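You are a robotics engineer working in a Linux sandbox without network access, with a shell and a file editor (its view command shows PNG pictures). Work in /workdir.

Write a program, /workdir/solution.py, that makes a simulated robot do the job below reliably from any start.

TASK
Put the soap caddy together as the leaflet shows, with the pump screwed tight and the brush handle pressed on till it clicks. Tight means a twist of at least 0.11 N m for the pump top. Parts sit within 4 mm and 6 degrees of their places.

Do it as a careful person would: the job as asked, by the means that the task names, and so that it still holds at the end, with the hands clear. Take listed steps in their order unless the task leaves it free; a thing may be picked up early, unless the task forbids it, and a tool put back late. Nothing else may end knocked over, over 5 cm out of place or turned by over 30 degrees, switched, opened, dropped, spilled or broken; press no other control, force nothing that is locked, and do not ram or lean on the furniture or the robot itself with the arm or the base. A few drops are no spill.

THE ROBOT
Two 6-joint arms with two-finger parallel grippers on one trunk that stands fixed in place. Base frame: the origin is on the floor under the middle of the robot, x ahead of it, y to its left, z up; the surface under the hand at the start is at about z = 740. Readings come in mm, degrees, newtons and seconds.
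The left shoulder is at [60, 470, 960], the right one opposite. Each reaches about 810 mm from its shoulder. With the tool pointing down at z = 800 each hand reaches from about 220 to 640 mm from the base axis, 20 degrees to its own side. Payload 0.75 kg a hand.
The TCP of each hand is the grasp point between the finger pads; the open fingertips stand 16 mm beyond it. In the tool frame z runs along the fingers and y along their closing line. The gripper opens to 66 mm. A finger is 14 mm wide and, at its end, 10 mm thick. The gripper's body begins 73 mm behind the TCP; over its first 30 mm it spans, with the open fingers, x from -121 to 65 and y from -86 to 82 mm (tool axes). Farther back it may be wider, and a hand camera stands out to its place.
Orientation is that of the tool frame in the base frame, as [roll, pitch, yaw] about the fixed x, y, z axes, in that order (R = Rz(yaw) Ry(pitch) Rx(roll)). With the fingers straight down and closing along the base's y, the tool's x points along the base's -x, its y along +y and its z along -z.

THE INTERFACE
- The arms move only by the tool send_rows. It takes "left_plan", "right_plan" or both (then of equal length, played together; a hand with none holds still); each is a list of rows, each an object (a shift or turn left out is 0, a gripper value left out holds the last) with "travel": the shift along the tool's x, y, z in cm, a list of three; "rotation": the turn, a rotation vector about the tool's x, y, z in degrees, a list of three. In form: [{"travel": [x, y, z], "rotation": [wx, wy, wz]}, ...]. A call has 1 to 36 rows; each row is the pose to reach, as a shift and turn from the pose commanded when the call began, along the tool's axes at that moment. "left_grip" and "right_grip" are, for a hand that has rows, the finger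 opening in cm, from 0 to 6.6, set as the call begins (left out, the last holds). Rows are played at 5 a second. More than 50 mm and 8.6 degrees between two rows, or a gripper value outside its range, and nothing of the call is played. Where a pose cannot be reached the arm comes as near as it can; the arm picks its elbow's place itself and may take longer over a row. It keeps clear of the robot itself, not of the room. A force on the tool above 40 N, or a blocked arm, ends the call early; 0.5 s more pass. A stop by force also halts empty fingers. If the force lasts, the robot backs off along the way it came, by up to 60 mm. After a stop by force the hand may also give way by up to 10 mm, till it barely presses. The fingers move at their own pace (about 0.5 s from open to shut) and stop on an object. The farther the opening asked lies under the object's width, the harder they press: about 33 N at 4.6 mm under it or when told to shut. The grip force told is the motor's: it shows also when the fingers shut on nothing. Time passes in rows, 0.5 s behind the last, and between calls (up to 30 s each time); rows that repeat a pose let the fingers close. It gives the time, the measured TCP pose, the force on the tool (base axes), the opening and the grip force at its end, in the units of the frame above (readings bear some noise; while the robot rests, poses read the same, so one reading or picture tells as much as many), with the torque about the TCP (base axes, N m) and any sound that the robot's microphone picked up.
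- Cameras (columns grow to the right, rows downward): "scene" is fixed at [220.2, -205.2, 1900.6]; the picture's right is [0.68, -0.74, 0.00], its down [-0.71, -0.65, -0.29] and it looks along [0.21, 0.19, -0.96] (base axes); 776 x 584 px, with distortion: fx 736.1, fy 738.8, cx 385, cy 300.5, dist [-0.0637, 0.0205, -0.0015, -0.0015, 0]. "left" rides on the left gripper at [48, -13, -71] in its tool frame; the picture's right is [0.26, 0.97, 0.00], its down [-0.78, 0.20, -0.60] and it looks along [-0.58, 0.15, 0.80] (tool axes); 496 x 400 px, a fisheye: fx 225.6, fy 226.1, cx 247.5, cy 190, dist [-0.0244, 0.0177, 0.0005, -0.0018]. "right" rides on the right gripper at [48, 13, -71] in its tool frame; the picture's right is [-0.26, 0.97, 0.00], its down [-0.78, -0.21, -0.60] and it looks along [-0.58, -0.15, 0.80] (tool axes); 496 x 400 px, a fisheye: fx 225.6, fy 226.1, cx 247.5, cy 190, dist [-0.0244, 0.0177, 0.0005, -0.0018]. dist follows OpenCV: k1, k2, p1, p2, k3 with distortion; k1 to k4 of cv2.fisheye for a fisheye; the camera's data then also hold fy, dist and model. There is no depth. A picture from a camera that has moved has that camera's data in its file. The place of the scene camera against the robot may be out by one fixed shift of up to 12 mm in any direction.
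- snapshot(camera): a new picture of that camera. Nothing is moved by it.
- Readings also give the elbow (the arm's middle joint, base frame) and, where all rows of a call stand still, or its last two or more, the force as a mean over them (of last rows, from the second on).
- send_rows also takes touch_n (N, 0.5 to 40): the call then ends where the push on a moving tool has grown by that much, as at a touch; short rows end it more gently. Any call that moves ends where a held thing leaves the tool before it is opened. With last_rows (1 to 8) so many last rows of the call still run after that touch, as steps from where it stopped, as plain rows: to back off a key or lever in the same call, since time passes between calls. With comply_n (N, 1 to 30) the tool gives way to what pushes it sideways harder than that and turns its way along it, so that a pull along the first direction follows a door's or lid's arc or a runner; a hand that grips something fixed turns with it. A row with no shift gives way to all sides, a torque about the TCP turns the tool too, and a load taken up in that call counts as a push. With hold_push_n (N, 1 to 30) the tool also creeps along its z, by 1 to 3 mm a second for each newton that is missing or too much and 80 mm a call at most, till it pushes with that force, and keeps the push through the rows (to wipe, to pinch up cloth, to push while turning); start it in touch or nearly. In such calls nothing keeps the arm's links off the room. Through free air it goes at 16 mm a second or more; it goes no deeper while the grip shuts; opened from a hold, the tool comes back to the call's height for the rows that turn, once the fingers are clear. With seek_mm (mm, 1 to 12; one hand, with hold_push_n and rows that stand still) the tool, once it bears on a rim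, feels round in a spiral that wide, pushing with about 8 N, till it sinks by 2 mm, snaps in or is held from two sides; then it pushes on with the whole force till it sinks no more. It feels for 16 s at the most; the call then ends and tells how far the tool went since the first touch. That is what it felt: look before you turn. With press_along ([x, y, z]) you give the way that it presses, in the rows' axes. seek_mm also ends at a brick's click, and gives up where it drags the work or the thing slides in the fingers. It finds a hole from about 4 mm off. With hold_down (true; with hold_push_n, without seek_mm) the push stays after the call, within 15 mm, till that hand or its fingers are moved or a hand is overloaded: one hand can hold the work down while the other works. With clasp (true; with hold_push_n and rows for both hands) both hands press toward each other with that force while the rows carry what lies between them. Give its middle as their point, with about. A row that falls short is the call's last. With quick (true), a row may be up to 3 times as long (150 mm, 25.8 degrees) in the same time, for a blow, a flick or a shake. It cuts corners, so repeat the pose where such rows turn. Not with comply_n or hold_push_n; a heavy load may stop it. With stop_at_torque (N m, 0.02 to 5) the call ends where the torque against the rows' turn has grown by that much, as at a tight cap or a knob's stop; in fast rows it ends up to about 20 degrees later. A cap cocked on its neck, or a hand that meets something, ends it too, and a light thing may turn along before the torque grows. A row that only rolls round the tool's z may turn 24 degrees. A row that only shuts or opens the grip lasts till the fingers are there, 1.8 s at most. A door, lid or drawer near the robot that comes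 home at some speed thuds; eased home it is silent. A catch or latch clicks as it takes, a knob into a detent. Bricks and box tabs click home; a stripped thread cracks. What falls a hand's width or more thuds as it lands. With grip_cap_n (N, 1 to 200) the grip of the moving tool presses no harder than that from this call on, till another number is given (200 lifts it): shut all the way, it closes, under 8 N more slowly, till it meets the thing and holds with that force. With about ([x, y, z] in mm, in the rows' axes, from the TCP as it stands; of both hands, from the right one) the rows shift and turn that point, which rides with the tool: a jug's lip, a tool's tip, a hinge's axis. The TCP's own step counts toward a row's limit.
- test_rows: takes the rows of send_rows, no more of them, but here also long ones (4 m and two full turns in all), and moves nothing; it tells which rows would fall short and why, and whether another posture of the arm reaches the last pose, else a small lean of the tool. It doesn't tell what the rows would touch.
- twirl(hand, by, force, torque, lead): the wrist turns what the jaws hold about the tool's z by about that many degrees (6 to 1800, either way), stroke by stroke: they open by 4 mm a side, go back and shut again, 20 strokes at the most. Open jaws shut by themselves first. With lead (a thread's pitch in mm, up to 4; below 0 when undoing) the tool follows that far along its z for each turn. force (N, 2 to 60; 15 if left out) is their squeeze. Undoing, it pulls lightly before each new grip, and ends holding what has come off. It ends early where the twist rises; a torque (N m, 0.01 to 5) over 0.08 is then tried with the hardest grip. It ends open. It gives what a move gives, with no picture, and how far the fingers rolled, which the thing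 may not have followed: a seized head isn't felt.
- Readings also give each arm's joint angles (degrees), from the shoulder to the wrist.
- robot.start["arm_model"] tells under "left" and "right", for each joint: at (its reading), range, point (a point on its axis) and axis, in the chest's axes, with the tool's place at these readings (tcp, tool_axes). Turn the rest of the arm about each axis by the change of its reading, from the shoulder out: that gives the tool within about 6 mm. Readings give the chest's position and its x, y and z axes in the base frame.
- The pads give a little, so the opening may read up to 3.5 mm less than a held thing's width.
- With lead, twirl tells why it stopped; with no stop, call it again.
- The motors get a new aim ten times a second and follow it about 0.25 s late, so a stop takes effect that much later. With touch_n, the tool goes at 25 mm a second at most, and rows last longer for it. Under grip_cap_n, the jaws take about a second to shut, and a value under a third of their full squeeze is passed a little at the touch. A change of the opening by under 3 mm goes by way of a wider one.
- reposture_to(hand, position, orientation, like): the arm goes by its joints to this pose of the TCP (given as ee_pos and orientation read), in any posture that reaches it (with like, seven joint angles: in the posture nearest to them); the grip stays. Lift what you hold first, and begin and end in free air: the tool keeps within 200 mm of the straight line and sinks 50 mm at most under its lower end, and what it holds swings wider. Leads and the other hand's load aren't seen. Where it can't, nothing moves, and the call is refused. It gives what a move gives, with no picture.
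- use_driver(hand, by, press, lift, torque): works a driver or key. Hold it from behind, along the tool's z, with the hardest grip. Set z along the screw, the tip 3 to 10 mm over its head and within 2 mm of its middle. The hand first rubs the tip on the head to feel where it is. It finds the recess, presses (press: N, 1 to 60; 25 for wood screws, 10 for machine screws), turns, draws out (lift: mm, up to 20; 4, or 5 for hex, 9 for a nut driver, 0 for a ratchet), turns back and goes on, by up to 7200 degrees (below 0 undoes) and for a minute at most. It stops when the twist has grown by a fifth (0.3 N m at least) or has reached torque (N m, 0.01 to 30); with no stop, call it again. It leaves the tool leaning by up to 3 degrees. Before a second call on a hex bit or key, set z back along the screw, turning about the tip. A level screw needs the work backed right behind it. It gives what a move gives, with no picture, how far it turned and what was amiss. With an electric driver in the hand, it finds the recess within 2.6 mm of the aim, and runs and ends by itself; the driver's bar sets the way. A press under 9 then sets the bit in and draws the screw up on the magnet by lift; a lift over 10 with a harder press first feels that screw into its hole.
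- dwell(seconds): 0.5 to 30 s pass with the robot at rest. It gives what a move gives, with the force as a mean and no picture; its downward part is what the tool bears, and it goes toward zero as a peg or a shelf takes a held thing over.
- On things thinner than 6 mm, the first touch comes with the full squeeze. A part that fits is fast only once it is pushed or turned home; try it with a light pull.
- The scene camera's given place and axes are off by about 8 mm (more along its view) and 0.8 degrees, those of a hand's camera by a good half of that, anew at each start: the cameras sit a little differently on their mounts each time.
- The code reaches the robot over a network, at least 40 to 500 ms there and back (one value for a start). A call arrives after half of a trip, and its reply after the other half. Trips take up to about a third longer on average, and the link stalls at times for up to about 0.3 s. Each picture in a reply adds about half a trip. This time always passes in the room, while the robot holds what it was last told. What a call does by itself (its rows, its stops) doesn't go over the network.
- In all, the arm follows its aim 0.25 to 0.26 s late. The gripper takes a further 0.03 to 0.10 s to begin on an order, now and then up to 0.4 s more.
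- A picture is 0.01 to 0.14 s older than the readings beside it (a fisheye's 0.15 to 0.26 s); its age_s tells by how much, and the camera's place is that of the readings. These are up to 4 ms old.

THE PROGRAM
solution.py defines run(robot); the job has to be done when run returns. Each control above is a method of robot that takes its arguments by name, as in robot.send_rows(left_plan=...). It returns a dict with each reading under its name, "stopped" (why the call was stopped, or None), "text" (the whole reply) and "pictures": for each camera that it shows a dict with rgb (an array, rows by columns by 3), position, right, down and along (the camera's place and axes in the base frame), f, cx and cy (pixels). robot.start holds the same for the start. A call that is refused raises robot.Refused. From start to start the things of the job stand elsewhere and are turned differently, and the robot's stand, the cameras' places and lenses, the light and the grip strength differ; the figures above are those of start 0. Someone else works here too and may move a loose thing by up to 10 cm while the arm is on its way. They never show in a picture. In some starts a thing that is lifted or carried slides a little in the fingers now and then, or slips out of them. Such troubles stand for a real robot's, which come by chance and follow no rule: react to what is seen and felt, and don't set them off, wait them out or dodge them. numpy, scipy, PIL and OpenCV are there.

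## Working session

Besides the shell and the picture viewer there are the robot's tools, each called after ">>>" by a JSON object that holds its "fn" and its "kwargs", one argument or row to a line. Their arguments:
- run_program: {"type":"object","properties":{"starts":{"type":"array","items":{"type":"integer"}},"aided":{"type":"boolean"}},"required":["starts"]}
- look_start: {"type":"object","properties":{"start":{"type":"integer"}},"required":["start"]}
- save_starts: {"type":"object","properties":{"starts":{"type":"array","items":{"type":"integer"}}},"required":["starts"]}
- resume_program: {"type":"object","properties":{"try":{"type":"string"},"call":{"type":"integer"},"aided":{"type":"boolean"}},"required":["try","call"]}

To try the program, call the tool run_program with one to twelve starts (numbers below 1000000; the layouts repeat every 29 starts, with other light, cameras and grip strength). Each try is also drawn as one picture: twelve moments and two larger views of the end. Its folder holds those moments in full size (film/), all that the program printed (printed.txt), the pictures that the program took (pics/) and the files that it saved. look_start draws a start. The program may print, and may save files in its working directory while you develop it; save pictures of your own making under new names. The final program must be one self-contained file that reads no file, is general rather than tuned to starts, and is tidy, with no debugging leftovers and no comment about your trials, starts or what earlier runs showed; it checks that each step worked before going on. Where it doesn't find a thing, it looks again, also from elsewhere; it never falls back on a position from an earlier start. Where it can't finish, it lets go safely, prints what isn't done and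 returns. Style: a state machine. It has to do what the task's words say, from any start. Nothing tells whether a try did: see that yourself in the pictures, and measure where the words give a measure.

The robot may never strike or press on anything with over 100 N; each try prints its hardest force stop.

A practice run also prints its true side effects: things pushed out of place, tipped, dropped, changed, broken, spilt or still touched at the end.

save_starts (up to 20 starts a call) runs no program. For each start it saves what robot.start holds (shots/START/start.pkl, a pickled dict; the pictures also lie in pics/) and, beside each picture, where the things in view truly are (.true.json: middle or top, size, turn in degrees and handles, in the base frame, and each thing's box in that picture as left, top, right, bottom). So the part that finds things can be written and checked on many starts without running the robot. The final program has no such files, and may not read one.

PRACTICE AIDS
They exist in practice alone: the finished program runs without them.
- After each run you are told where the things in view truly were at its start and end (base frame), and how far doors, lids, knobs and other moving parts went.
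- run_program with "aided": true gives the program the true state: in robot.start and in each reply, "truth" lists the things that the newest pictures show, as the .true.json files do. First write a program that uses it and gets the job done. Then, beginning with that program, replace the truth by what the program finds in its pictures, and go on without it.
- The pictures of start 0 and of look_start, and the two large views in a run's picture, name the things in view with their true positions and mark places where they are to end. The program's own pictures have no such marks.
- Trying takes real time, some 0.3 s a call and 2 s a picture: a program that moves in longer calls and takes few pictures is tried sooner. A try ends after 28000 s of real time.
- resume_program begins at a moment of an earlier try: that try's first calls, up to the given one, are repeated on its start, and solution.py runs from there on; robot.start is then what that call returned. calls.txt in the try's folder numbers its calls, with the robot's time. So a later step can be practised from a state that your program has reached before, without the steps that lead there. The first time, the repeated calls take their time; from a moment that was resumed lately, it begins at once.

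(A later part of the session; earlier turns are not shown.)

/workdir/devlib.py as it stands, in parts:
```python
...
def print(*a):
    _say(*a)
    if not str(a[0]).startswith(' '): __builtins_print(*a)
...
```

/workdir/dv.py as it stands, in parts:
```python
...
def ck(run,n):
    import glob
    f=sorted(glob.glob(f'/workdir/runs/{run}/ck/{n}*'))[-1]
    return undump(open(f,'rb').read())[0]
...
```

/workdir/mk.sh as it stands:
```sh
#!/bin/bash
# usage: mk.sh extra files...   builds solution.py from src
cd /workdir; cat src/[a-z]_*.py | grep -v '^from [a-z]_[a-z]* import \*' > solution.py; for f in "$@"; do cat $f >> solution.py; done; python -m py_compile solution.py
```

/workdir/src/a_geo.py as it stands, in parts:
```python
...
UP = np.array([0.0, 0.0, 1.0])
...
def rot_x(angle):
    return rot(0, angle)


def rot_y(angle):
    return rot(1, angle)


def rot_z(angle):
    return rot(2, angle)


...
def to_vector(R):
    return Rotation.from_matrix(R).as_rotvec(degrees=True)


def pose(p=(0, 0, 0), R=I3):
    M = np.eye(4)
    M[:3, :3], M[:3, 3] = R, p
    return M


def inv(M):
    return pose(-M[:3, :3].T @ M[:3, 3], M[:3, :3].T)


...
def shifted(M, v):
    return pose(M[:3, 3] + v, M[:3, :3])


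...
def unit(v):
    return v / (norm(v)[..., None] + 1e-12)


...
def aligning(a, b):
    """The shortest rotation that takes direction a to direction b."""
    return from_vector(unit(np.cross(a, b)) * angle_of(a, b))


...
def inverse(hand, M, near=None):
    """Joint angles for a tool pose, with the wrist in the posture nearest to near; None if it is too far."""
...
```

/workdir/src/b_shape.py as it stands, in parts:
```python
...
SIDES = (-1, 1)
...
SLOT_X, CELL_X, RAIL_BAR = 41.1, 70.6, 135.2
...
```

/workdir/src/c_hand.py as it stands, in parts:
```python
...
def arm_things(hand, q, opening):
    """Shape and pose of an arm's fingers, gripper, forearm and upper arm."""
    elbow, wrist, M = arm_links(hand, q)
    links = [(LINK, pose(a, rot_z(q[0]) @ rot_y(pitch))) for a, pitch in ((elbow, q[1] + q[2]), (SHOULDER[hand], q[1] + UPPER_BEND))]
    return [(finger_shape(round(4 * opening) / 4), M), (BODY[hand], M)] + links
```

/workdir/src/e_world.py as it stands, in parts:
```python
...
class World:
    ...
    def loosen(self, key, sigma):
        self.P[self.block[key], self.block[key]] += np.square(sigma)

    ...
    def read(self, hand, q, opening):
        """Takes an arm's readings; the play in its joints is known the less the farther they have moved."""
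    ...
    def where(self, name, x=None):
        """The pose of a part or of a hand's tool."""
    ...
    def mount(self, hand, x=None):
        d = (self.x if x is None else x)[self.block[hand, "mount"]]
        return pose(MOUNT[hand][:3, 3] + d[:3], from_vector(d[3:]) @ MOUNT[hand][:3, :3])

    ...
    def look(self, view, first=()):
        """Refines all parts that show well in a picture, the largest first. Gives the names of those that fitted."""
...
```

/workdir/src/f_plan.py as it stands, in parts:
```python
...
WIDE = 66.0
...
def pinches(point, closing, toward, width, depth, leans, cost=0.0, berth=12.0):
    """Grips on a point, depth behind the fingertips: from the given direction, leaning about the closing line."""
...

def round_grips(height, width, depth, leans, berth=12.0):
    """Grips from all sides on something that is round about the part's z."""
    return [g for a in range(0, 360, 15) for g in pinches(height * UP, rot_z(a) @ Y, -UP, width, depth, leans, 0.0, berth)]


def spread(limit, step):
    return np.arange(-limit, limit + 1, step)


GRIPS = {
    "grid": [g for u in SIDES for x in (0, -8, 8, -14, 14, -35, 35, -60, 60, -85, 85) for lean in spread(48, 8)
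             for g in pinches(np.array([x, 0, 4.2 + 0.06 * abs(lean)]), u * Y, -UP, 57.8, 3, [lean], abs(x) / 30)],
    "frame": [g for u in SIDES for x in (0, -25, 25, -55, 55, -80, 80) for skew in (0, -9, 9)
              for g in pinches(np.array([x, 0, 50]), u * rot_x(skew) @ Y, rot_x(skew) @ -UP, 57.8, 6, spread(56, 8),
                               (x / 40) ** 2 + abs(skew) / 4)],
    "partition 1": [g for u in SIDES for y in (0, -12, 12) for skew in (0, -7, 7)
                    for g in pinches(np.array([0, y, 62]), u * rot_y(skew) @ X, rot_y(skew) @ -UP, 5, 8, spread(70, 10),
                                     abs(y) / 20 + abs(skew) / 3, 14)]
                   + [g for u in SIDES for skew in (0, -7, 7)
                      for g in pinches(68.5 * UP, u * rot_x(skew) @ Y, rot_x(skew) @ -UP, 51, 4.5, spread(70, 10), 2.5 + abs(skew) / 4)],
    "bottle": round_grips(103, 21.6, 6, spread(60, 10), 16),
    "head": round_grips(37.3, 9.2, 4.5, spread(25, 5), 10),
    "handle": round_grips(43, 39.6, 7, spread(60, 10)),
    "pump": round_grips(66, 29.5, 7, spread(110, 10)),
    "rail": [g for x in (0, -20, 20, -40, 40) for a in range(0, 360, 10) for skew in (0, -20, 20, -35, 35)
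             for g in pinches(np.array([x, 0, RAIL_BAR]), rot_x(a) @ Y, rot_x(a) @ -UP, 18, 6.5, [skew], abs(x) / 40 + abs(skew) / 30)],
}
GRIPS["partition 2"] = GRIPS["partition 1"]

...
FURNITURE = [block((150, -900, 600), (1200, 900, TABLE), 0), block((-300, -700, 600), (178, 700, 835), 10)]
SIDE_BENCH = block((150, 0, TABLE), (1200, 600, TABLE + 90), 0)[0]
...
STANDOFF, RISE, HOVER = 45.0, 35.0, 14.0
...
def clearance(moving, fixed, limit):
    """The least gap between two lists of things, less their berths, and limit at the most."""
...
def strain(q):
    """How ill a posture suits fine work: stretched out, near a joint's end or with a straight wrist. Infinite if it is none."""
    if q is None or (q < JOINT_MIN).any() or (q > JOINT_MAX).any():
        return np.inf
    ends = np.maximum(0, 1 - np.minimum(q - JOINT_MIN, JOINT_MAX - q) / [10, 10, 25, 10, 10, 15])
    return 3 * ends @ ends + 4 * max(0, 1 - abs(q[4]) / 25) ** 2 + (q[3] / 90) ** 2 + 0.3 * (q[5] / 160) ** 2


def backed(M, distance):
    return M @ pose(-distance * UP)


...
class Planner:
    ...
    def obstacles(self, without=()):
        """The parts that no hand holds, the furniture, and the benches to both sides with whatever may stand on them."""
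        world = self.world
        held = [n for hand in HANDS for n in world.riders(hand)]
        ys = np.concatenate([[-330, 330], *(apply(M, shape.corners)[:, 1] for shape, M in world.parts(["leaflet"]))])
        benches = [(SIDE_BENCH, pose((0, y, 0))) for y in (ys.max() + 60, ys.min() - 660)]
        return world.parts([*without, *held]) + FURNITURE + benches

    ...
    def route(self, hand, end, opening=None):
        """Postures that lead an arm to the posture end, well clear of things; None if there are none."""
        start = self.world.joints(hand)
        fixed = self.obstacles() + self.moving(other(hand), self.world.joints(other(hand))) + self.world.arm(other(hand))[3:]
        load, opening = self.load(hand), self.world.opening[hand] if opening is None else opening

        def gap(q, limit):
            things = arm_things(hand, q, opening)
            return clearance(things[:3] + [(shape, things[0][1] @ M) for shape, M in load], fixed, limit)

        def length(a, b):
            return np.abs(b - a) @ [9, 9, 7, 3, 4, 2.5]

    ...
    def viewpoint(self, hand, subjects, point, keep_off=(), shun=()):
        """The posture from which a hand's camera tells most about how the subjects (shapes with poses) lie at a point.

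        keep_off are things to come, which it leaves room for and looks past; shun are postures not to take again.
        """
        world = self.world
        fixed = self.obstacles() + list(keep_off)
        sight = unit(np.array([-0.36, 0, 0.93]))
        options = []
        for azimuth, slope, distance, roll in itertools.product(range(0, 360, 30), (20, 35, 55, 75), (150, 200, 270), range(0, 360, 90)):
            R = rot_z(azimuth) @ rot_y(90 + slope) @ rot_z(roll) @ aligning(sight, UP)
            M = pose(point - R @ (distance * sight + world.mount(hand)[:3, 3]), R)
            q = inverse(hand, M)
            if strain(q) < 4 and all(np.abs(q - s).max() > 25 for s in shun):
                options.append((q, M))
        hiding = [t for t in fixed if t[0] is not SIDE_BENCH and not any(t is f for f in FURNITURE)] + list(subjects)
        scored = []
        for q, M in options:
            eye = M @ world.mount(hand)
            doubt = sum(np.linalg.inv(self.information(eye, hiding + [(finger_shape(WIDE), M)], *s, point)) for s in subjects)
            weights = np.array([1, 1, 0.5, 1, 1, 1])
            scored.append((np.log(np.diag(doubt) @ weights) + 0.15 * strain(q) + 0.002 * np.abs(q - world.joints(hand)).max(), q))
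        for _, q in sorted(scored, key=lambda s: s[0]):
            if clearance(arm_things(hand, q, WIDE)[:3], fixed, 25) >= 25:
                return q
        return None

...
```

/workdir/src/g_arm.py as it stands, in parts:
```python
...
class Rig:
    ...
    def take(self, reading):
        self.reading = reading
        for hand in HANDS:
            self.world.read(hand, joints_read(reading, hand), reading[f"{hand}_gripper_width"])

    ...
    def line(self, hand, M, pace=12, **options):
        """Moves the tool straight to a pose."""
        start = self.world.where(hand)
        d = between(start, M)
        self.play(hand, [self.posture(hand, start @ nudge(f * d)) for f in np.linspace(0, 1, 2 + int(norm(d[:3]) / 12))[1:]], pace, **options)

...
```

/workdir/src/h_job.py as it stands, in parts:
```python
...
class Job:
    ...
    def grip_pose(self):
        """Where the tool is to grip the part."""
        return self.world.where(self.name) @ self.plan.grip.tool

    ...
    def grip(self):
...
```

View /workdir/runs/008_start9/film/11_106s.png

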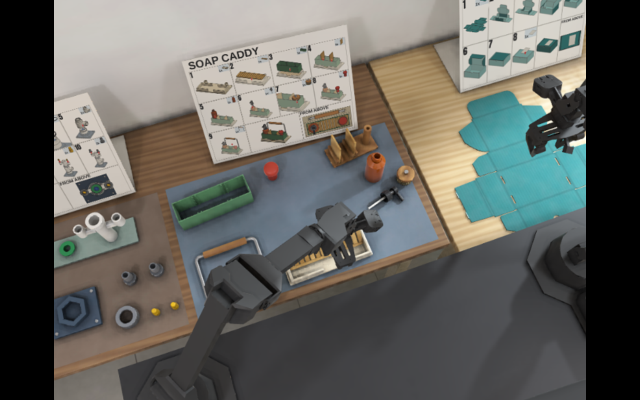

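```bash
cd /workdir; cat > t.py <<'E'
from dv import *
R='008_start9'
job=ck(R,'017_watch'); w=job.world; plan=job.plan; place=plan.place; self=job
goal = self.planner.goal(place) @ pose(R=rot_z(plan.turn))
poses = [shifted(M, h * UP) for M in (goal @ plan.grip.tool,) for h in (0, place.entry + HOVER)]
poses += [backed(self.grip_pose(), d) for d in (0, STANDOFF)] + [backed(poses[0], STANDOFF)]
keep_off = [t for M in poses for t in arm_things(self.hand, inverse(self.hand, M), plan.grip.opening)[:3]]
point=goal[:3,3]+place.entry*UP; hand='right'
sight = unit(np.array([-0.36, 0, 0.93]))
fixed=job.planner.obstacles()
for azimuth, slope, distance, roll in itertools.product(range(0, 360, 30), (20, 35, 55, 75), (150, 200, 270), range(0, 360, 90)):
    R = rot_z(azimuth) @ rot_y(90 + slope) @ rot_z(roll) @ aligning(sight, UP)
    M = pose(point - R @ (distance * sight + w.mount(hand)[:3, 3]), R)
    q = inverse(hand, M)
    if strain(q) < 4 and distance>150 and slope<60:
        th=arm_things(hand,q,WIDE)[:3]
        print(azimuth,slope,distance,roll,round(strain(q),1),M[:3,3],round(clearance(th,fixed,50)),round(clearance(th,keep_off,50)))
E
python t.py | awk '$NF>-15' | head -70
```

```text
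0 20 200 0 0.5 [190.24  49.4  824.56] -28 9
0 20 200 90 1.0 [178.5   48.14 792.31] -111 8
0 20 270 0 0.5 [124.46  49.4  848.51] -14 43
0 20 270 90 1.0 [112.72  48.14 816.25] -92 50
0 35 200 90 1.0 [189.05  48.14 821.92] -62 -11
0 35 200 180 3.1 [188.33  82.46 820.89] -124 6
0 35 270 0 0.3 [151.4   49.4  890.19] 26 1
0 35 270 90 0.9 [131.71  48.14 862.07] -22 34
0 35 270 180 1.7 [130.99  82.46 861.04] -83 44
0 55 270 90 1.5 [174.13  48.14 912.61] 36 -1
0 55 270 180 0.5 [173.1   82.46 911.89] 15 11
30 20 200 0 1.0 [212.71  -1.39 824.56] -28 6
30 20 200 90 0.3 [203.17  -8.35 792.31] -89 8
30 20 200 180 2.1 [185.63  21.16 791.13] -130 26
30 20 200 270 0.8 [195.17  28.12 823.38] -85 -13
30 20 270 0 0.9 [155.74 -34.28 848.51] -14 50
30 20 270 90 0.4 [146.2  -41.24 816.25] -92 43
30 20 270 180 2.5 [128.67 -11.73 815.07] -130 50
30 20 270 270 0.7 [138.21  -4.77 847.32] -61 40
30 35 200 90 0.3 [212.3   -3.07 821.92] -57 -3
30 35 200 180 1.0 [194.52  26.29 820.89] -122 12
30 35 270 0 0.3 [179.07 -20.81 890.19] 26 11
30 35 270 90 0.4 [162.65 -31.75 862.07] -22 24
30 35 270 180 1.1 [144.86  -2.38 861.04] -83 38
30 35 270 270 0.5 [161.28   8.56 889.16] 5 12
30 55 200 180 0.9 [216.1   38.75 854.55] -42 1
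30 55 270 90 1.3 [199.38 -10.53 912.61] 36 3
30 55 270 180 0.7 [181.33  18.68 911.89] 15 6
30 55 270 270 0.2 [205.05  33.83 931.58] 50 -11
60 20 200 0 0.3 [257.56 -34.14 824.56] -13 -14
60 20 200 90 0.2 [252.78 -44.93 792.31] -16 -7
60 20 200 270 0.6 [227.62 -17.35 823.38] -71 4
60 20 270 0 0.2 [224.67 -91.1  848.51] -4 18
60 20 270 90 0.2 [ 219.89 -101.9   816.25] -26 31
60 20 270 270 0.6 [194.73 -74.31 847.32] -61 38
60 35 200 270 1.0 [236.72  -1.58 849.01] -35 -12
60 35 270 0 0.4 [238.14 -67.78 890.19] 26 -4
60 35 270 90 0.5 [229.38 -85.46 862.07] -11 7
60 35 270 270 1.1 [208.05 -51.24 889.16] 5 22
60 55 270 90 0.4 [250.59 -48.72 912.61] 39 -9
60 55 270 180 0.8 [220.35 -32.45 911.89] 15 8
60 55 270 270 0.3 [233.32  -7.47 931.58] 50 -11
90 20 200 90 1.1 [314.03 -51.81 792.31] -27 -14
90 20 270 0 1.0 [ 312.77 -105.85  848.51] 36 14
90 20 270 90 1.0 [ 314.03 -117.59  816.25] 1 11
90 20 270 270 0.1 [ 278.45 -106.28  847.32] -10 -2
90 35 270 0 0.3 [312.77 -78.91 890.19] 50 -9
90 35 270 180 3.6 [279.7  -99.32 861.04] 8 0
120 20 200 180 2.1 [341.01 -44.68 791.13] -73 13
120 20 270 90 2.8 [403.41 -84.11 816.25] -26 -1
120 20 270 180 1.0 [ 373.9  -101.64  815.07] -54 14
120 20 270 270 0.9 [366.94 -92.1  847.32] 15 17
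120 35 270 180 0.8 [364.55 -85.45 861.04] -16 3
120 35 270 270 1.1 [353.61 -69.03 889.16] 39 -6
330 55 200 90 0.5 [216.36  91.5  855.27] -12 -12
330 55 270 90 0.7 [181.59 111.58 912.61] 36 -3
```

```bash
cd /workdir; python - <<'E'
import re
s=open('src/f_plan.py').read()
s=s.replace("(20, 35, 55, 75), (150, 200, 270), range(0, 360, 90)):","(20, 35, 55), (160, 210, 270, 340), range(0, 360, 90)):")
s=s.replace("""        fixed = self.obstacles() + list(keep_off)
        sight""","""        fixed = self.obstacles()
        sight""")
s=s.replace("""            if strain(q) < 4 and all(np.abs(q - s).max() > 25 for s in shun):
                options.append((q, M))
        hiding = [t for t in fixed if t[0] is not SIDE_BENCH and not any(t is f for f in FURNITURE)] + list(subjects)
""","""            if strain(q) < 4 and all(np.abs(q - s).max() > 25 for s in shun):
                options.append((q, M))
        hiding = fixed[:-4] + list(keep_off[:3]) + list(subjects)
""")
s=s.replace("""            if clearance(arm_things(hand, q, WIDE)[:3], fixed, 25) >= 25:
                return q""","""            things = arm_things(hand, q, WIDE)[:3]
            if clearance(things, fixed, 15) >= 15 and clearance(things, keep_off, 10) >= 10:
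                return q""")
open('src/f_plan.py','w').write(s)
s=open('src/h_job.py').read()
s=s.replace("for h in (0, place.entry + HOVER)]","for h in (place.entry + 4, 0, place.entry + HOVER)]")
open('src/h_job.py','w').write(s)
E
echo '{"until":["choose","pump"],"resume":"/workdir/runs/008_start9/ck/017_choose.pkl"}' > dev.json; ./mk.sh devlib.py
```

```text
(no output)
```

>>> {"fn": "resume_program", "kwargs": {
  "try": "008_start9",
  "call": 17,
  "aided": true
}}

```text
start 9: the program ran to its end; ended at 112 s after 15 calls; force stops 0; side effects: none; picture: runs/009_start9/film.png
truly, at the start (base frame, mm): drip dish middle [311.0, 68.0, 758.0], turned -88.0 degrees; bamboo grid middle [437.0, 82.0, 744.0], turned -84.0 degrees; caddy frame middle [529.0, 303.0, 770.0], turned -84.0 degrees; bamboo partition middle [565.0, -52.0, 785.0], turned -83.0 degrees; bamboo partition middle [571.0, -97.0, 785.0], turned -83.0 degrees; soap bottle middle [477.0, -131.0, 795.0], turned -91.0 degrees; brush head middle [440.0, -208.0, 761.0], turned -175.0 degrees; cloth rail middle [343.0, 307.0, 747.0], turned -88.0 degrees; pump top middle [386.0, -126.0, 756.0], turned 60.0 degrees; brush handle middle [566.0, 132.0, 767.0], turned 128.0 degrees; parts stand middle [572.0, -102.0, 781.0], turned -83.0 degrees; teal mailer left inner wall middle [313.0, -356.0, 741.0], turned to 0.0 degrees (shut 90.0, open 0.0); teal mailer left wall top middle [313.0, -390.0, 741.0], turned to 0.0 degrees (shut 90.0, open 0.0); teal mailer left outer wall middle [313.0, -425.0, 741.0], turned to -0.0 degrees (shut 90.0, open 0.0); teal mailer left back ear middle [402.0, -434.0, 741.0], turned to 0.0 degrees (shut 90.0, open 0.0); teal mailer left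 front ear middle [224.0, -434.0, 741.0], turned to -0.0 degrees (shut 90.0, open 0.0)
truly, at the end (base frame, mm): drip dish middle [311.0, 68.0, 758.0], turned -88.0 degrees; bamboo grid middle [315.0, 68.0, 768.0], turned -88.0 degrees; caddy frame middle [529.0, 303.0, 770.0], turned -84.0 degrees; bamboo partition middle [565.0, -52.0, 785.0], turned -83.0 degrees; bamboo partition middle [571.0, -97.0, 785.0], turned -83.0 degrees; soap bottle middle [477.0, -131.0, 795.0], turned -91.0 degrees; brush head middle [440.0, -208.0, 761.0], turned -175.0 degrees; cloth rail middle [343.0, 307.0, 747.0], turned -88.0 degrees; pump top middle [386.0, -126.0, 756.0], turned 60.0 degrees; brush handle middle [566.0, 132.0, 767.0], turned 128.0 degrees; parts stand middle [572.0, -102.0, 781.0], turned -83.0 degrees; teal mailer left inner wall middle [313.0, -356.0, 741.0], turned to 0.0 degrees (shut 90.0, open 0.0); teal mailer left wall top middle [313.0, -390.0, 741.0], turned to 0.0 degrees (shut 90.0, open 0.0); teal mailer left outer wall middle [313.0, -425.0, 741.0], turned to -0.0 degrees (shut 90.0, open 0.0); teal mailer left back ear middle [402.0, -434.0, 741.0], turned to 0.0 degrees (shut 90.0, open 0.0); teal mailer left front ear middle [224.0, -434.0, 741.0], turned to -0.0 degrees (shut 90.0, open 0.0)
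truly, parts that move: teal mailer left inner wall turns from 90 (shut) to 0 (open) degrees: 0 at the start, 0 to 0 on the way, 0 at the end; teal mailer left wall top turns from 90 (shut) to 0 (open) degrees: 0 at the start, 0 to 0 on the way, 0 at the end; teal mailer left outer wall turns from 90 (shut) to 0 (open) degrees: -0 at the start, -0 to -0 on the way, -0 at the end; teal mailer left back ear turns from 90 (shut) to 0 (open) degrees: 0 at the start, 0 to 0 on the way, 0 at the end; teal mailer left front ear turns from 90 (shut) to 0 (open) degrees: -0 at the start, -0 to -0 on the way, -0 at the end; teal mailer front wall turns from 90 (shut) to 0 (open) degrees: 0 at the start, 0 to 0 on the way, 0 at the end
696, in g
    return f(self)
  File "solution.py", line 1584, in carry
    self.rig.travel(self.hand, inverse(self.hand, self.over_seat(place.entry + HOVER, self.planner.goal(place))))
    ~~~~~~~~~~~~~~~^^^^^^^^^^^^^^^^^^^^^^^^^^^^^^^^^^^^^^^^^^^^^^^^^^^^^^^^^^^^^^^^^^^^^^^^^^^^^^^^^^^^^^^^^^^^^^
  File "solution.py", line 1414, in travel
    self.play(hand, way, **({} if opening is None else {f"{hand}_grip": opening / 10}))
    ~~~~~~~~~^^^^^^^^^^^^^^^^^^^^^^^^^^^^^^^^^^^^^^^^^^^^^^^^^^^^^^^^^^^^^^^^^^^^^^^^^^
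  File "solution.py", line 1378, in play
    self.send(hand, commands, **options)
    ~~~~~~~~~^^^^^^^^^^^^^^^^^^^^^^^^^^^
  File "solution.py", line 1365, in send
    raise Trouble(f"the {hand} arm stopped: {self.reading['stopped']}")
<run_path>.Trouble: the left arm stopped: stopped in row 12 (left hand): the held thing left the tool; the commanded pose is now the measured one

calls 32 real 33
```

```bash
cd /workdir; ls runs/009_start9/ck; grep -v look runs/009_start9/trace.txt | head -8; grep right runs/009_start9/trace.txt; cat > e1.py <<'E'

def exp1(job):
    rig,w,h=job.rig,job.world,job.hand
    def rep(tag):
        w.loosen('grid',[1,.3,1,1,1,1]); rig.look(h,'grid'); D=inv(w.where(h))@w.where('grid')
        print(tag,w.where(h)[:3,3],'in hand',D[:3,3],to_vector(D[:3,:3]@D0[:3,:3].T),w.opening[h],rig.reading[h+'_grip_force'])
    D0=inv(w.where(h))@w.where('grid')
    rig.take(rig.robot.dwell(seconds=10)); rep('dwell')
    rig.line(h,shifted(w.where(h),(0,0,25)),8); rep('up')
    for i in range(4):
        rig.line(h,shifted(w.where(h),(-35,0,0)),8); rep('side')
    for i in range(2):
        rig.line(h,shifted(w.where(h),(0,0,-12)),8); rep('down')
E
echo '{"resume":"/workdir/runs/009_start9/ck/031_carry.pkl","state":"exp1"}' > dev.json; ./mk.sh devlib.py e1.py
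```

```text
017_choose.pkl
017_watch.pkl
019_approach.pkl
023_grip.pkl
029_lift.pkl
031_carry.pkl
17 choose None t=76 real=0
17 watch grid t=76 real=1 left cost 1.8 z [ 0.1  0.  -1. ] at [-5.3  0.  17.6] to dish
19 approach grid t=87 real=12
23 grip grid t=97 real=21
  width 57.1 of 57.8 [0.9 0.8 0.9 0.  0.1 0.3] 22.9
29 lift grid t=105 real=25
31 carry grid t=107 real=29
Traceback (most recent call last):
```

>>> {"fn": "resume_program", "kwargs": {
  "try": "009_start9",
  "call": 31
}}

```text
start 9: the program ran to its end; ended at 138 s after 16 calls; force stops 0; side effects: td grid is still touched; td grid does not stay where it was left; picture: runs/010_start9/film.png
truly, at the start (base frame, mm): drip dish middle [311.0, 68.0, 758.0], turned -88.0 degrees; bamboo grid middle [437.0, 82.0, 744.0], turned -84.0 degrees; caddy frame middle [529.0, 303.0, 770.0], turned -84.0 degrees; bamboo partition middle [565.0, -52.0, 785.0], turned -83.0 degrees; bamboo partition middle [571.0, -97.0, 785.0], turned -83.0 degrees; soap bottle middle [477.0, -131.0, 795.0], turned -91.0 degrees; brush head middle [440.0, -208.0, 761.0], turned -175.0 degrees; cloth rail middle [343.0, 307.0, 747.0], turned -88.0 degrees; pump top middle [386.0, -126.0, 756.0], turned 60.0 degrees; brush handle middle [566.0, 132.0, 767.0], turned 128.0 degrees; parts stand middle [572.0, -102.0, 781.0], turned -83.0 degrees; teal mailer left inner wall middle [313.0, -356.0, 741.0], turned to 0.0 degrees (shut 90.0, open 0.0); teal mailer left wall top middle [313.0, -390.0, 741.0], turned to 0.0 degrees (shut 90.0, open 0.0); teal mailer left outer wall middle [313.0, -425.0, 741.0], turned to -0.0 degrees (shut 90.0, open 0.0); teal mailer left back ear middle [402.0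, -434.0, 741.0], turned to 0.0 degrees (shut 90.0, open 0.0); teal mailer left front ear middle [224.0, -434.0, 741.0], turned to -0.0 degrees (shut 90.0, open 0.0)
truly, at the end (base frame, mm): drip dish middle [311.0, 68.0, 758.0], turned -88.0 degrees; bamboo grid middle [300.0, 85.0, 785.0], turned -84.0 degrees; caddy frame middle [529.0, 303.0, 770.0], turned -84.0 degrees; bamboo partition middle [565.0, -52.0, 785.0], turned -83.0 degrees; bamboo partition middle [571.0, -97.0, 785.0], turned -83.0 degrees; soap bottle middle [477.0, -131.0, 795.0], turned -91.0 degrees; brush head middle [440.0, -208.0, 761.0], turned -175.0 degrees; cloth rail middle [343.0, 307.0, 747.0], turned -88.0 degrees; pump top middle [386.0, -126.0, 756.0], turned 60.0 degrees; brush handle middle [566.0, 132.0, 767.0], turned 128.0 degrees; parts stand middle [572.0, -102.0, 781.0], turned -83.0 degrees; teal mailer left inner wall middle [313.0, -356.0, 741.0], turned to 0.0 degrees (shut 90.0, open 0.0); teal mailer left wall top middle [313.0, -390.0, 741.0], turned to 0.0 degrees (shut 90.0, open 0.0); teal mailer left outer wall middle [313.0, -425.0, 741.0], turned to -0.0 degrees (shut 90.0, open 0.0); teal mailer left back ear middle [402.0, -434.0, 741.0], turned to 0.0 degrees (shut 90.0, open 0.0); teal mailer left front ear middle [224.0, -434.0, 741.0], turned to -0.0 degrees (shut 90.0, open 0.0)
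truly, parts that move: teal mailer left inner wall turns from 90 (shut) to 0 (open) degrees: 0 at the start, 0 to 0 on the way, 0 at the end; teal mailer left wall top turns from 90 (shut) to 0 (open) degrees: 0 at the start, 0 to 0 on the way, 0 at the end; teal mailer left outer wall turns from 90 (shut) to 0 (open) degrees: -0 at the start, -0 to -0 on the way, -0 at the end; teal mailer left back ear turns from 90 (shut) to 0 (open) degrees: 0 at the start, 0 to 0 on the way, 0 at the end; teal mailer left front ear turns from 90 (shut) to 0 (open) degrees: -0 at the start, -0 to -0 on the way, -0 at the end
dwell [439.4  74.4 796.5] in hand [ 1.   0.  17.3] [-0.   0.1 -0. ] 57.0 23.1
up [440.2  73.3 822.5] in hand [ 0.9  0.  17.2] [0.2 0.1 0. ] 57.0 23.1
side [405.2  76.3 822.2] in hand [ 1.   0.1 17.4] [ 0.1 -0.  -0. ] 57.0 23.8
side [369.6  76.2 822.1] in hand [ 1.   0.1 17.4] [ 0.  -0.  -0.1] 57.0 22.9
side [334.2  77.6 822. ] in hand [ 0.6  0.1 17.7] [-0.5  0.2 -0.2] 57.0 23.7
side [299.4  78.5 822.5] in hand [ 0.8  0.  17.8] [-0.2  0.1 -0.2] 57.0 22.9
down [298.8  78.5 809.9] in hand [ 0.8 -0.1 17.8] [-0.1  0.2 -0.1] 57.0 22.9
down [298.6  79.4 797.7] in hand [ 0.6 -0.  17.7] [ 0.1  0.1 -0.1] 57.0 22.7
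calls 47 real 34
```

```bash
cd /workdir; cat > e1.py <<'E'

def exp1(job):
    rig,w,h=job.rig,job.world,job.hand
    def rep(tag):
        w.loosen('grid',[1,.3,1,1,1,1]); rig.look(h,'grid'); D=inv(w.where(h))@w.where('grid')
        print(tag,w.where(h)[:3,3],'in hand',D[:3,3],to_vector(D[:3,:3]@D0[:3,:3].T),w.opening[h],rig.reading[h+'_grip_force'])
    D0=inv(w.where(h))@w.where('grid')
    for v in ((0,0,60),(-140,0,0),(140,0,0),(-140,0,0),(140,0,0),(0,100,0),(0,-100,0),(0,0,-50)):
        rig.line(h,shifted(w.where(h),v),30); rep(str(v))
E
./mk.sh devlib.py e1.py
```

```text
(no output)
```

>>> {"fn": "resume_program", "kwargs": {
  "try": "009_start9",
  "call": 31
}}

```text
start 9: the program ran to its end; ended at 137 s after 16 calls; force stops 0; side effects: td grid is still touched; td grid does not stay where it was left; picture: runs/011_start9/film.png
truly, at the start (base frame, mm): drip dish middle [311.0, 68.0, 758.0], turned -88.0 degrees; bamboo grid middle [437.0, 82.0, 744.0], turned -84.0 degrees; caddy frame middle [529.0, 303.0, 770.0], turned -84.0 degrees; bamboo partition middle [565.0, -52.0, 785.0], turned -83.0 degrees; bamboo partition middle [571.0, -97.0, 785.0], turned -83.0 degrees; soap bottle middle [477.0, -131.0, 795.0], turned -91.0 degrees; brush head middle [440.0, -208.0, 761.0], turned -175.0 degrees; cloth rail middle [343.0, 307.0, 747.0], turned -88.0 degrees; pump top middle [386.0, -126.0, 756.0], turned 60.0 degrees; brush handle middle [566.0, 132.0, 767.0], turned 128.0 degrees; parts stand middle [572.0, -102.0, 781.0], turned -83.0 degrees; teal mailer left inner wall middle [313.0, -356.0, 741.0], turned to 0.0 degrees (shut 90.0, open 0.0); teal mailer left wall top middle [313.0, -390.0, 741.0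], turned to 0.0 degrees (shut 90.0, open 0.0); teal mailer left outer wall middle [313.0, -425.0, 741.0], turned to -0.0 degrees (shut 90.0, open 0.0); teal mailer left back ear middle [402.0, -434.0, 741.0], turned to 0.0 degrees (shut 90.0, open 0.0); teal mailer left front ear middle [224.0, -434.0, 741.0], turned to -0.0 degrees (shut 90.0, open 0.0)
truly, at the end (base frame, mm): drip dish middle [311.0, 68.0, 758.0], turned -88.0 degrees; bamboo grid middle [439.0, 88.0, 785.0], turned -85.0 degrees; caddy frame middle [529.0, 303.0, 770.0], turned -84.0 degrees; bamboo partition middle [565.0, -52.0, 785.0], turned -83.0 degrees; bamboo partition middle [571.0, -97.0, 785.0], turned -83.0 degrees; soap bottle middle [477.0, -131.0, 795.0], turned -91.0 degrees; brush head middle [440.0, -208.0, 761.0], turned -175.0 degrees; cloth rail middle [343.0, 307.0, 747.0], turned -88.0 degrees; pump top middle [386.0, -126.0, 756.0], turned 60.0 degrees; brush handle middle [566.0, 132.0, 767.0], turned 128.0 degrees; parts stand middle [572.0, -102.0, 781.0], turned -83.0 degrees; teal mailer left inner wall middle [313.0, -356.0, 741.0], turned to 0.0 degrees (shut 90.0, open 0.0); leaflet middle [736.0, 60.0, 873.0], turned -94.0 degrees; teal mailer left wall top middle [313.0, -390.0, 741.0], turned to 0.0 degrees (shut 90.0, open 0.0); teal mailer left outer wall middle [313.0, -425.0, 741.0], turned to -0.0 degrees (shut 90.0, open 0.0); teal mailer left back ear middle [402.0, -434.0, 741.0], turned to 0.0 degrees (shut 90.0, open 0.0)
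truly, parts that move: teal mailer left inner wall turns from 90 (shut) to 0 (open) degrees: 0 at the start, 0 to 0 on the way, 0 at the end; teal mailer left wall top turns from 90 (shut) to 0 (open) degrees: 0 at the start, 0 to 0 on the way, 0 at the end; teal mailer left outer wall turns from 90 (shut) to 0 (open) degrees: -0 at the start, -0 to -0 on the way, -0 at the end; teal mailer left back ear turns from 90 (shut) to 0 (open) degrees: 0 at the start, 0 to 0 on the way, 0 at the end; teal mailer left front ear turns from 90 (shut) to 0 (open) degrees: -0 at the start, -0 to -0 on the way, -0 at the end
(0, 0, 60) [438.5  74.3 852.3] in hand [ 1.3  0.  17.2] [ 0.5 -0.1  0.1] 57.0 23.2
(-140, 0, 0) [298.2  76.1 853.7] in hand [ 1.3 -0.  17.7] [-0.4 -0.1 -0.2] 57.0 22.5
(140, 0, 0) [437.8  75.9 851.7] in hand [ 1.2  0.  17.3] [ 0.2 -0.1  0.1] 57.0 23.3
(-140, 0, 0) [296.9  77.2 852.2] in hand [ 1.4 -0.  17.7] [-0.5 -0.1 -0.2] 57.0 23.4
(140, 0, 0) [438.8  78.2 851.4] in hand [ 0.8 -0.1 21.8] [ 0.5 -0.3  0.2] 57.0 22.8
(0, 100, 0) [436.8 178.2 850.7] in hand [ 0.3  0.  21.9] [ 0.3 -0.1  0.1] 57.0 22.6
(0, -100, 0) [438.8  79.3 851.5] in hand [ 0.4 -0.  22. ] [ 0.5 -0.3  0.2] 57.0 22.4
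(0, 0, -50) [438.3  79.9 803. ] in hand [ 0.3 -0.  22. ] [ 0.2 -0.1  0.1] 57.0 22.8
calls 47 real 37
```

```bash
cd /workdir; python - <<'E'
s=open('src/f_plan.py').read()
a=s.index('GRIPS = {'); b=s.index('GRIPS["partition 2"]')
s=s[:a]+'''GRIPS = {
    "grid": [g for u in SIDES for x in (0, -8, 8, -14, 14, -35, 35, -60, 60, -85, 85) for lean in spread(48, 8)
             for g in pinches(np.array([x, 0, 4.2 + 0.06 * abs(lean)]), u * Y, -UP, 57.8, 3, [lean], abs(x) / 30)],
    "frame": [g for u in SIDES for x in (0, -25, 25, -55, 55, -80, 80) for skew, z, depth in ((0, 42, 12), (-9, 50, 6), (9, 50, 6))
              for g in pinches(np.array([x, 0, z]), u * rot_x(skew) @ Y, rot_x(skew) @ -UP, 57.8, depth, spread(56, 8),
                               (x / 40) ** 2 + abs(skew) / 4)],
    "partition 1": [g for u in SIDES for y in (0, -12, 12) for skew in (0, -7, 7) for z, cost in ((52, 0), (62, 0.7))
                    for g in pinches(np.array([0, y, z]), u * rot_y(skew) @ X, rot_y(skew) @ -UP, 5, 8, spread(70, 10),
                                     cost + abs(y) / 20 + abs(skew) / 3, 14)]
                   + [g for u in SIDES for skew in (0, -7, 7)
                      for g in pinches(68.5 * UP, u * rot_x(skew) @ Y, rot_x(skew) @ -UP, 51, 4.5, spread(70, 10), 3 + abs(skew) / 4)],
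    "bottle": round_grips(73, 48.6, 8, spread(60, 10)) + round_grips(103, 21.6, 6, spread(60, 10), 1.0, 16),
    "head": round_grips(36.5, 9.2, 5, spread(25, 5), 0.0, 10),
    "handle": round_grips(42, 39.6, 12, spread(60, 10)) + round_grips(43, 39.6, 7, spread(60, 10), 0.7),
    "pump": round_grips(66, 29.5, 10, spread(110, 10)),
    "rail": [g for x in (0, -20, 20, -40, 40) for a in range(0, 360, 10) for skew in (0, -20, 20, -35, 35)
             for g in pinches(np.array([x, 0, RAIL_BAR]), rot_x(a) @ Y, rot_x(a) @ -UP, 18, 7, [skew], abs(x) / 40 + abs(skew) / 30)],
}
'''+s[b:]
s=s.replace("def round_grips(height, width, depth, leans, berth=12.0):","def round_grips(height, width, depth, leans, cost=0.0, berth=12.0):").replace("width, depth, leans, 0.0, berth)]","width, depth, leans, cost, berth)]")
open('src/f_plan.py','w').write(s)
E
export OMP_NUM_THREADS=1 OPENBLAS_NUM_THREADS=1; python tp.py 9 7 & python tp.py 13 8; wait
echo '{"until":["choose","pump"]}' > dev.json; ./mk.sh devlib.py
```

```text
13 grid r2.1/16 | fram l1.9/32 | part r1.0/10 | part r1.0/10 | bott r1.0/10 | pump r3.0/15 | head r2.8/5 | hand r1.7/0 | rail NONE NONE 16s 
9 grid l1.8/8 | fram l1.4/0 | part r4.1/31 | part r1.4/20 | bott r1.6/30 | pump r3.2/22 | head r2.9/5 | hand l1.9/10 | rail l4.9/35 17s 
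7 grid l2.1/16 | fram l1.5/16 | part r9.0/41 | part r2.4/40 | bott l1.6/20 | pump r2.5/18 | head r2.9/5 | hand l2.3/30 | rail l4.7/8 12s 
8 grid l1.7/8 | fram l1.4/0 | part r6.0/40 | part r4.3/31 | bott l1.1/0 | pump l3.3/25 | head r3.0/10 | hand l1.7/0 | rail l4.8/35 20s 
```

>>> {"fn": "run_program", "kwargs": {
  "starts": [13],
  "aided": true
}}

```text
start 13: the program ran to its end; ended at 279 s after 149 calls; force stops 0; side effects: td frame is still touched; picture: runs/012_start13/film.png
truly, at the start (base frame, mm): drip dish middle [360.0, -88.0, 758.0], turned 76.0 degrees; bamboo grid middle [513.0, -71.0, 744.0], turned -102.0 degrees; caddy frame middle [579.0, 206.0, 770.0], turned -55.0 degrees; bamboo partition middle [595.0, -236.0, 785.0], turned -84.0 degrees; bamboo partition middle [599.0, -281.0, 785.0], turned -84.0 degrees; soap bottle middle [477.0, -257.0, 795.0], turned -167.0 degrees; brush head middle [429.0, -364.0, 761.0], turned 148.0 degrees; cloth rail middle [391.0, 185.0, 747.0], turned -86.0 degrees; pump top middle [596.0, -146.0, 756.0], turned 136.0 degrees; brush handle middle [300.0, -373.0, 767.0], turned -13.0 degrees; parts stand middle [600.0, -286.0, 781.0], turned -84.0 degrees; teal mailer left inner wall middle [363.0, -506.0, 741.0], turned to 0.0 degrees (shut 90.0, open 0.0); teal mailer left wall top middle [363.0, -540.0, 741.0], turned to 0.0 degrees (shut 90.0, open 0.0); check valve middle [350.0, 317.0, 754.0], turned -90.0 degrees; teal mailer left outer wall middle [363.0, -575.0, 741.0], turned to -0.0 degrees (shut 90.0, open 0.0)
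truly, at the end (base frame, mm): drip dish middle [360.0, -88.0, 758.0], turned 76.0 degrees; bamboo grid middle [375.0, -91.0, 754.0], turned 76.0 degrees; caddy frame middle [369.0, -115.0, 794.0], turned -104.0 degrees; bamboo partition middle [595.0, -236.0, 785.0], turned -84.0 degrees; bamboo partition middle [599.0, -281.0, 785.0], turned -84.0 degrees; soap bottle middle [477.0, -257.0, 795.0], turned -167.0 degrees; brush head middle [429.0, -364.0, 761.0], turned 148.0 degrees; cloth rail middle [391.0, 185.0, 747.0], turned -86.0 degrees; pump top middle [596.0, -146.0, 756.0], turned 136.0 degrees; brush handle middle [300.0, -373.0, 767.0], turned -13.0 degrees; teal mailer left inner wall middle [363.0, -506.0, 741.0], turned to 0.0 degrees (shut 90.0, open 0.0); teal mailer left wall top middle [363.0, -540.0, 741.0], turned to 0.0 degrees (shut 90.0, open 0.0); teal mailer left front ear middle [274.0, -584.0, 741.0], turned to -0.0 degrees (shut 90.0, open 0.0); teal mailer left outer wall middle [363.0, -575.0, 741.0], turned to -0.0 degrees (shut 90.0, open 0.0); parts stand middle [600.0, -286.0, 781.0], turned -84.0 degrees; teal mailer left back ear middle [452.0, -584.0, 741.0], turned to 0.0 degrees (shut 90.0, open 0.0)
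truly, parts that move: teal mailer left inner wall turns from 90 (shut) to 0 (open) degrees: 0 at the start, 0 to 0 on the way, 0 at the end; teal mailer left wall top turns from 90 (shut) to 0 (open) degrees: 0 at the start, 0 to 0 on the way, 0 at the end; teal mailer left outer wall turns from 90 (shut) to 0 (open) degrees: -0 at the start, -0 to -0 on the way, -0 at the end; teal mailer left front ear turns from 90 (shut) to 0 (open) degrees: -0 at the start, -0 to -0 on the way, -0 at the end; teal mailer left back ear turns from 90 (shut) to 0 (open) degrees: 0 at the start, 0 to 0 on the way, 0 at the end
Traceback (most recent call last):
  File "solution.py", line 1699, in run
    try: job.run(globals()[state](job) if state.startswith('exp') else getattr(job,state))
         ~~~~~~~^^^^^^^^^^^^^^^^^^^^^^^^^^^^^^^^^^^^^^^^^^^^^^^^^^^^^^^^^^^^^^^^^^^^^^^^^^
  File "solution.py", line 1448, in run
    state = state()
  File "solution.py", line 1696, in g
    return f(self)
  File "solution.py", line 1613, in insert
    raise Trouble(f"the {self.name} doesn't go in")
<run_path>.Trouble: the frame doesn't go in

calls 149 real 260
```

```bash
cd /workdir; cut -c1-170 runs/012_start13/trace.txt | head -90
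```

```text
0 survey None t=0 real=0
3 calibrate None t=8 real=31
   look 5 left 0.8s frame 0.95/2 dish 0.82/1 rail 0.96/0
   look 7 left 0.7s frame 0.96/0 rail 0.99/1 grid 0.95/0 pump 0.88/2
   look 9 left 1.1s frame 0.97/0 dish 0.77/0 rail 0.98/1 grid 0.91/1 stand 0.77/0 pump 0.89/1 bottle 0.92/1
   look 12 right 1.2s dish 0.89/1 grid 0.89/1 stand 0.94/2 bottle 0.83/3 pump 0.90/3 head 0.92/0
   look 14 right 1.0s dish 0.98/0 grid 1.00/0 stand 0.89/1 pump 0.89/1 frame 0.97/1 p1 0.92/0
   look 16 right 1.3s dish 0.93/0 frame 0.96/0 stand 0.95/1 grid 0.94/0 rail 0.98/3 bottle 0.80/0 p1 0.93/0 p2 0.98/0
17 choose None t=78 real=69
17 watch grid t=78 real=70 right cost 2.1 z [ 0.3  0.  -1. ] at [-7.1  0.  17.2] to dish
   look 19 left 1.1s dish 0.85/1 grid 1.00/1 frame 0.99/1 rail 0.93/3 bottle 0.90/0 pump 0.94/1
19 approach grid t=87 real=80
   look 21 right 0.6s grid 1.00/1 dish 0.70/2 bottle 0.78/6 pump 0.85/6
   look 23 right 0.5s grid 1.00/0 dish 0.72/1 bottle 0.83/3
23 grip grid t=97 real=87
  width 57.0 of 57.8 [-0.3 -0.3  0.9  0.  -0.1  0.2] 32.6
31 lift grid t=107 real=92
   look 33 right 0.5s grid 0.97/0 dish 0.69/1 bottle 0.81/1
33 carry grid t=109 real=95
34 insert grid t=119 real=101
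   look 35 right 0.9s grid 0.96/0 dish 0.99/0 rail 0.97/2 frame 0.88/0 pump 0.89/1
   look 36 left 0.7s dish 0.81/1 grid 0.89/7 frame 0.99/0 rail 0.95/1
  arrived [ 2.7  0.1 36.2 -0.8  0.1 -0.2]
   look 38 right 0.8s grid 0.97/1 dish 0.98/1 rail 0.91/0 pump 0.85/0 frame 0.91/1
   look 39 left 0.6s dish 0.77/0 grid 0.82/1 frame 0.98/0 rail 0.93/0
  hover [-0.  -0.8 25.   0.2  0.   0. ] [0.3 0.3 0.3 0.3 0.1 0.2]
  settled [ 0.2  0.1 21.9 -0.2  0.2 -0.2]
  entered [-0.   0.7 12.2  0.  -0.   0.4]
  down [ 0.5 -0.3  1.3  0.1 -0.1 -0. ]
   look 45 right 0.7s dish 0.96/1 grid 0.66/1 rail 0.65/1 pump 0.84/0
   look 46 left 0.6s dish 0.82/0 grid 0.65/0 frame 0.99/0 rail 0.92/0
  seen [ 0.7 -0.3  2.   0.2  0.1  0. ]
46 release grid t=130 real=120
49 check grid t=137 real=123
   look 50 right 0.7s dish 0.97/0 grid 0.77/2 rail 0.97/0 frame 0.94/0 pump 0.90/1
   look 51 left 0.7s dish 0.87/0 grid 0.65/2 frame 0.99/0 rail 0.93/0 pump 0.87/0
  placed grid [-0.1 -0.1  2.7 -0.6  0.3  0.1]
51 choose grid t=137 real=127
51 watch frame t=137 real=128 left cost 1.9 z [-0.5  0.  -0.8] at [-0.6  0.  47.7] to dish
   look 53 right 1.4s dish 0.89/1 bottle 0.90/4 frame 0.99/2 rail 0.83/1 grid 0.81/1 pump 0.96/3 stand 0.87/2
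53 approach frame t=155 real=144
   look 55 left 0.6s frame 0.95/3 dish 0.56/1 rail 0.97/2
   look 57 left 0.4s frame 0.75/8 dish 0.58/3
57 grip frame t=166 real=152
  width 57.5 of 57.8 [ 2.6 -0.   0.7 -0.   0.  -0.2] 33.1
69 lift frame t=181 real=159
   look 71 left 0.4s frame 0.67/5 dish 0.67/1
71 carry frame t=183 real=162
73 insert frame t=203 real=182
   look 74 left 0.8s frame 0.72/2 dish 0.73/1 grid 0.46/2
   look 75 right 0.4s dish 0.70/0 frame 0.50/1
  arrived [-2.5  0.1 24.8 -0.8  0.7  0.4]
   look 83 left 0.6s frame 0.66/0 dish 0.43/2 grid 0.43/0
   look 84 right 0.5s dish 0.65/0 frame 0.54/0
  hover [-0.3 -0.3 14.7 -0.3  0.1  0.1] [1.2 1.1 1.3 0.4 0.3 0.4]
  settled [-0.5 -1.3 16.  -0.   0.2  0.4]
  entered [-2.6 -0.9 11.6 -0.1  0.9 -0.1]
   look 95 left 0.5s frame 0.67/0 dish 0.71/1 grid 0.42/1
   look 96 right 0.4s dish 0.67/0 frame 0.50/1
  hover [-0.9 -0.3 16.8  0.   0.4  0.3] [0.9 0.5 0.6 0.3 0.2 0.4]
  settled [ 0.1  1.1 13.3  0.1  0.1 -0. ]
  entered [-1.8 -0.1 10.6 -0.1  0.5 -0.2]
   look 109 left 0.5s frame 0.47/2 dish 0.65/1 grid 0.37/1
   look 110 right 0.4s dish 0.65/0 frame 0.53/2
  hover [-0.6  0.4 17.5  0.1 -0.1  0.2] [0.8 0.5 0.6 0.3 0.2 0.4]
  settled [-0.8  0.2 16.1  0.1  0.1  0.3]
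  entered [-2.7 -0.3  9.7  0.2  0.5  0.7]
   look 125 left 0.5s frame 0.20/0 dish 0.32/1 grid 0.48/3
   look 126 right 0.5s dish 0.61/0 frame 0.57/1
  hover [-0.4  1.3 14.5  0.1  0.2 -0.5] [1.3 1.3 1.5 0.4 0.3 0.5]
  settled [-0.6 -2.6 20.1 -0.9  0.2 -0.5]
  entered [-3.6 -2.4 15.4 -1.1  1.  -0.7]
   look 135 left 0.5s frame 0.19/0 dish 0.69/2 grid 0.47/4
   look 136 right 0.3s dish 0.63/0 frame 0.55/0
  hover [-1.1 -0.2 19.7 -0.3  0.1 -0.7] [0.9 0.5 0.7 0.3 0.2 0.3]
  settled [-1.  -0.4 16.3 -0.1 -0.1  0.1]
  entered [-3.3 -0.3 10.9 -0.1  1.1  0.1]
   look 145 left 0.5s frame 0.21/0 dish 0.34/1 grid 0.50/1
   look 146 right 0.5s dish 0.61/0 frame 0.55/1
  hover [-0.  -0.2 16.2 -0.4  0.2  0.1] [1.3 1.4 1.4 0.4 0.3 0.4]
  settled [-0.   0.  13.5  0.2 -0.  -0. ]
  entered [-3.  -0.3 11.   0.1  0.9  0.1]
Traceback (most recent call last):
  File "solution.py", line 1699, in run
    try: job.run(globals()[state](job) if state.startswith('exp') else getattr(job,state))
         ~~~~~~~^^^^^^^^^^^^^^^^^^^^^^^^^^^^^^^^^^^^^^^^^^^^^^^^^^^^^^^^^^^^^^^^^^^^^^^^^^
  File "solution.py", line 1448, in run
    state = state()
  File "solution.py", line 1696, in g
    return f(self)
```

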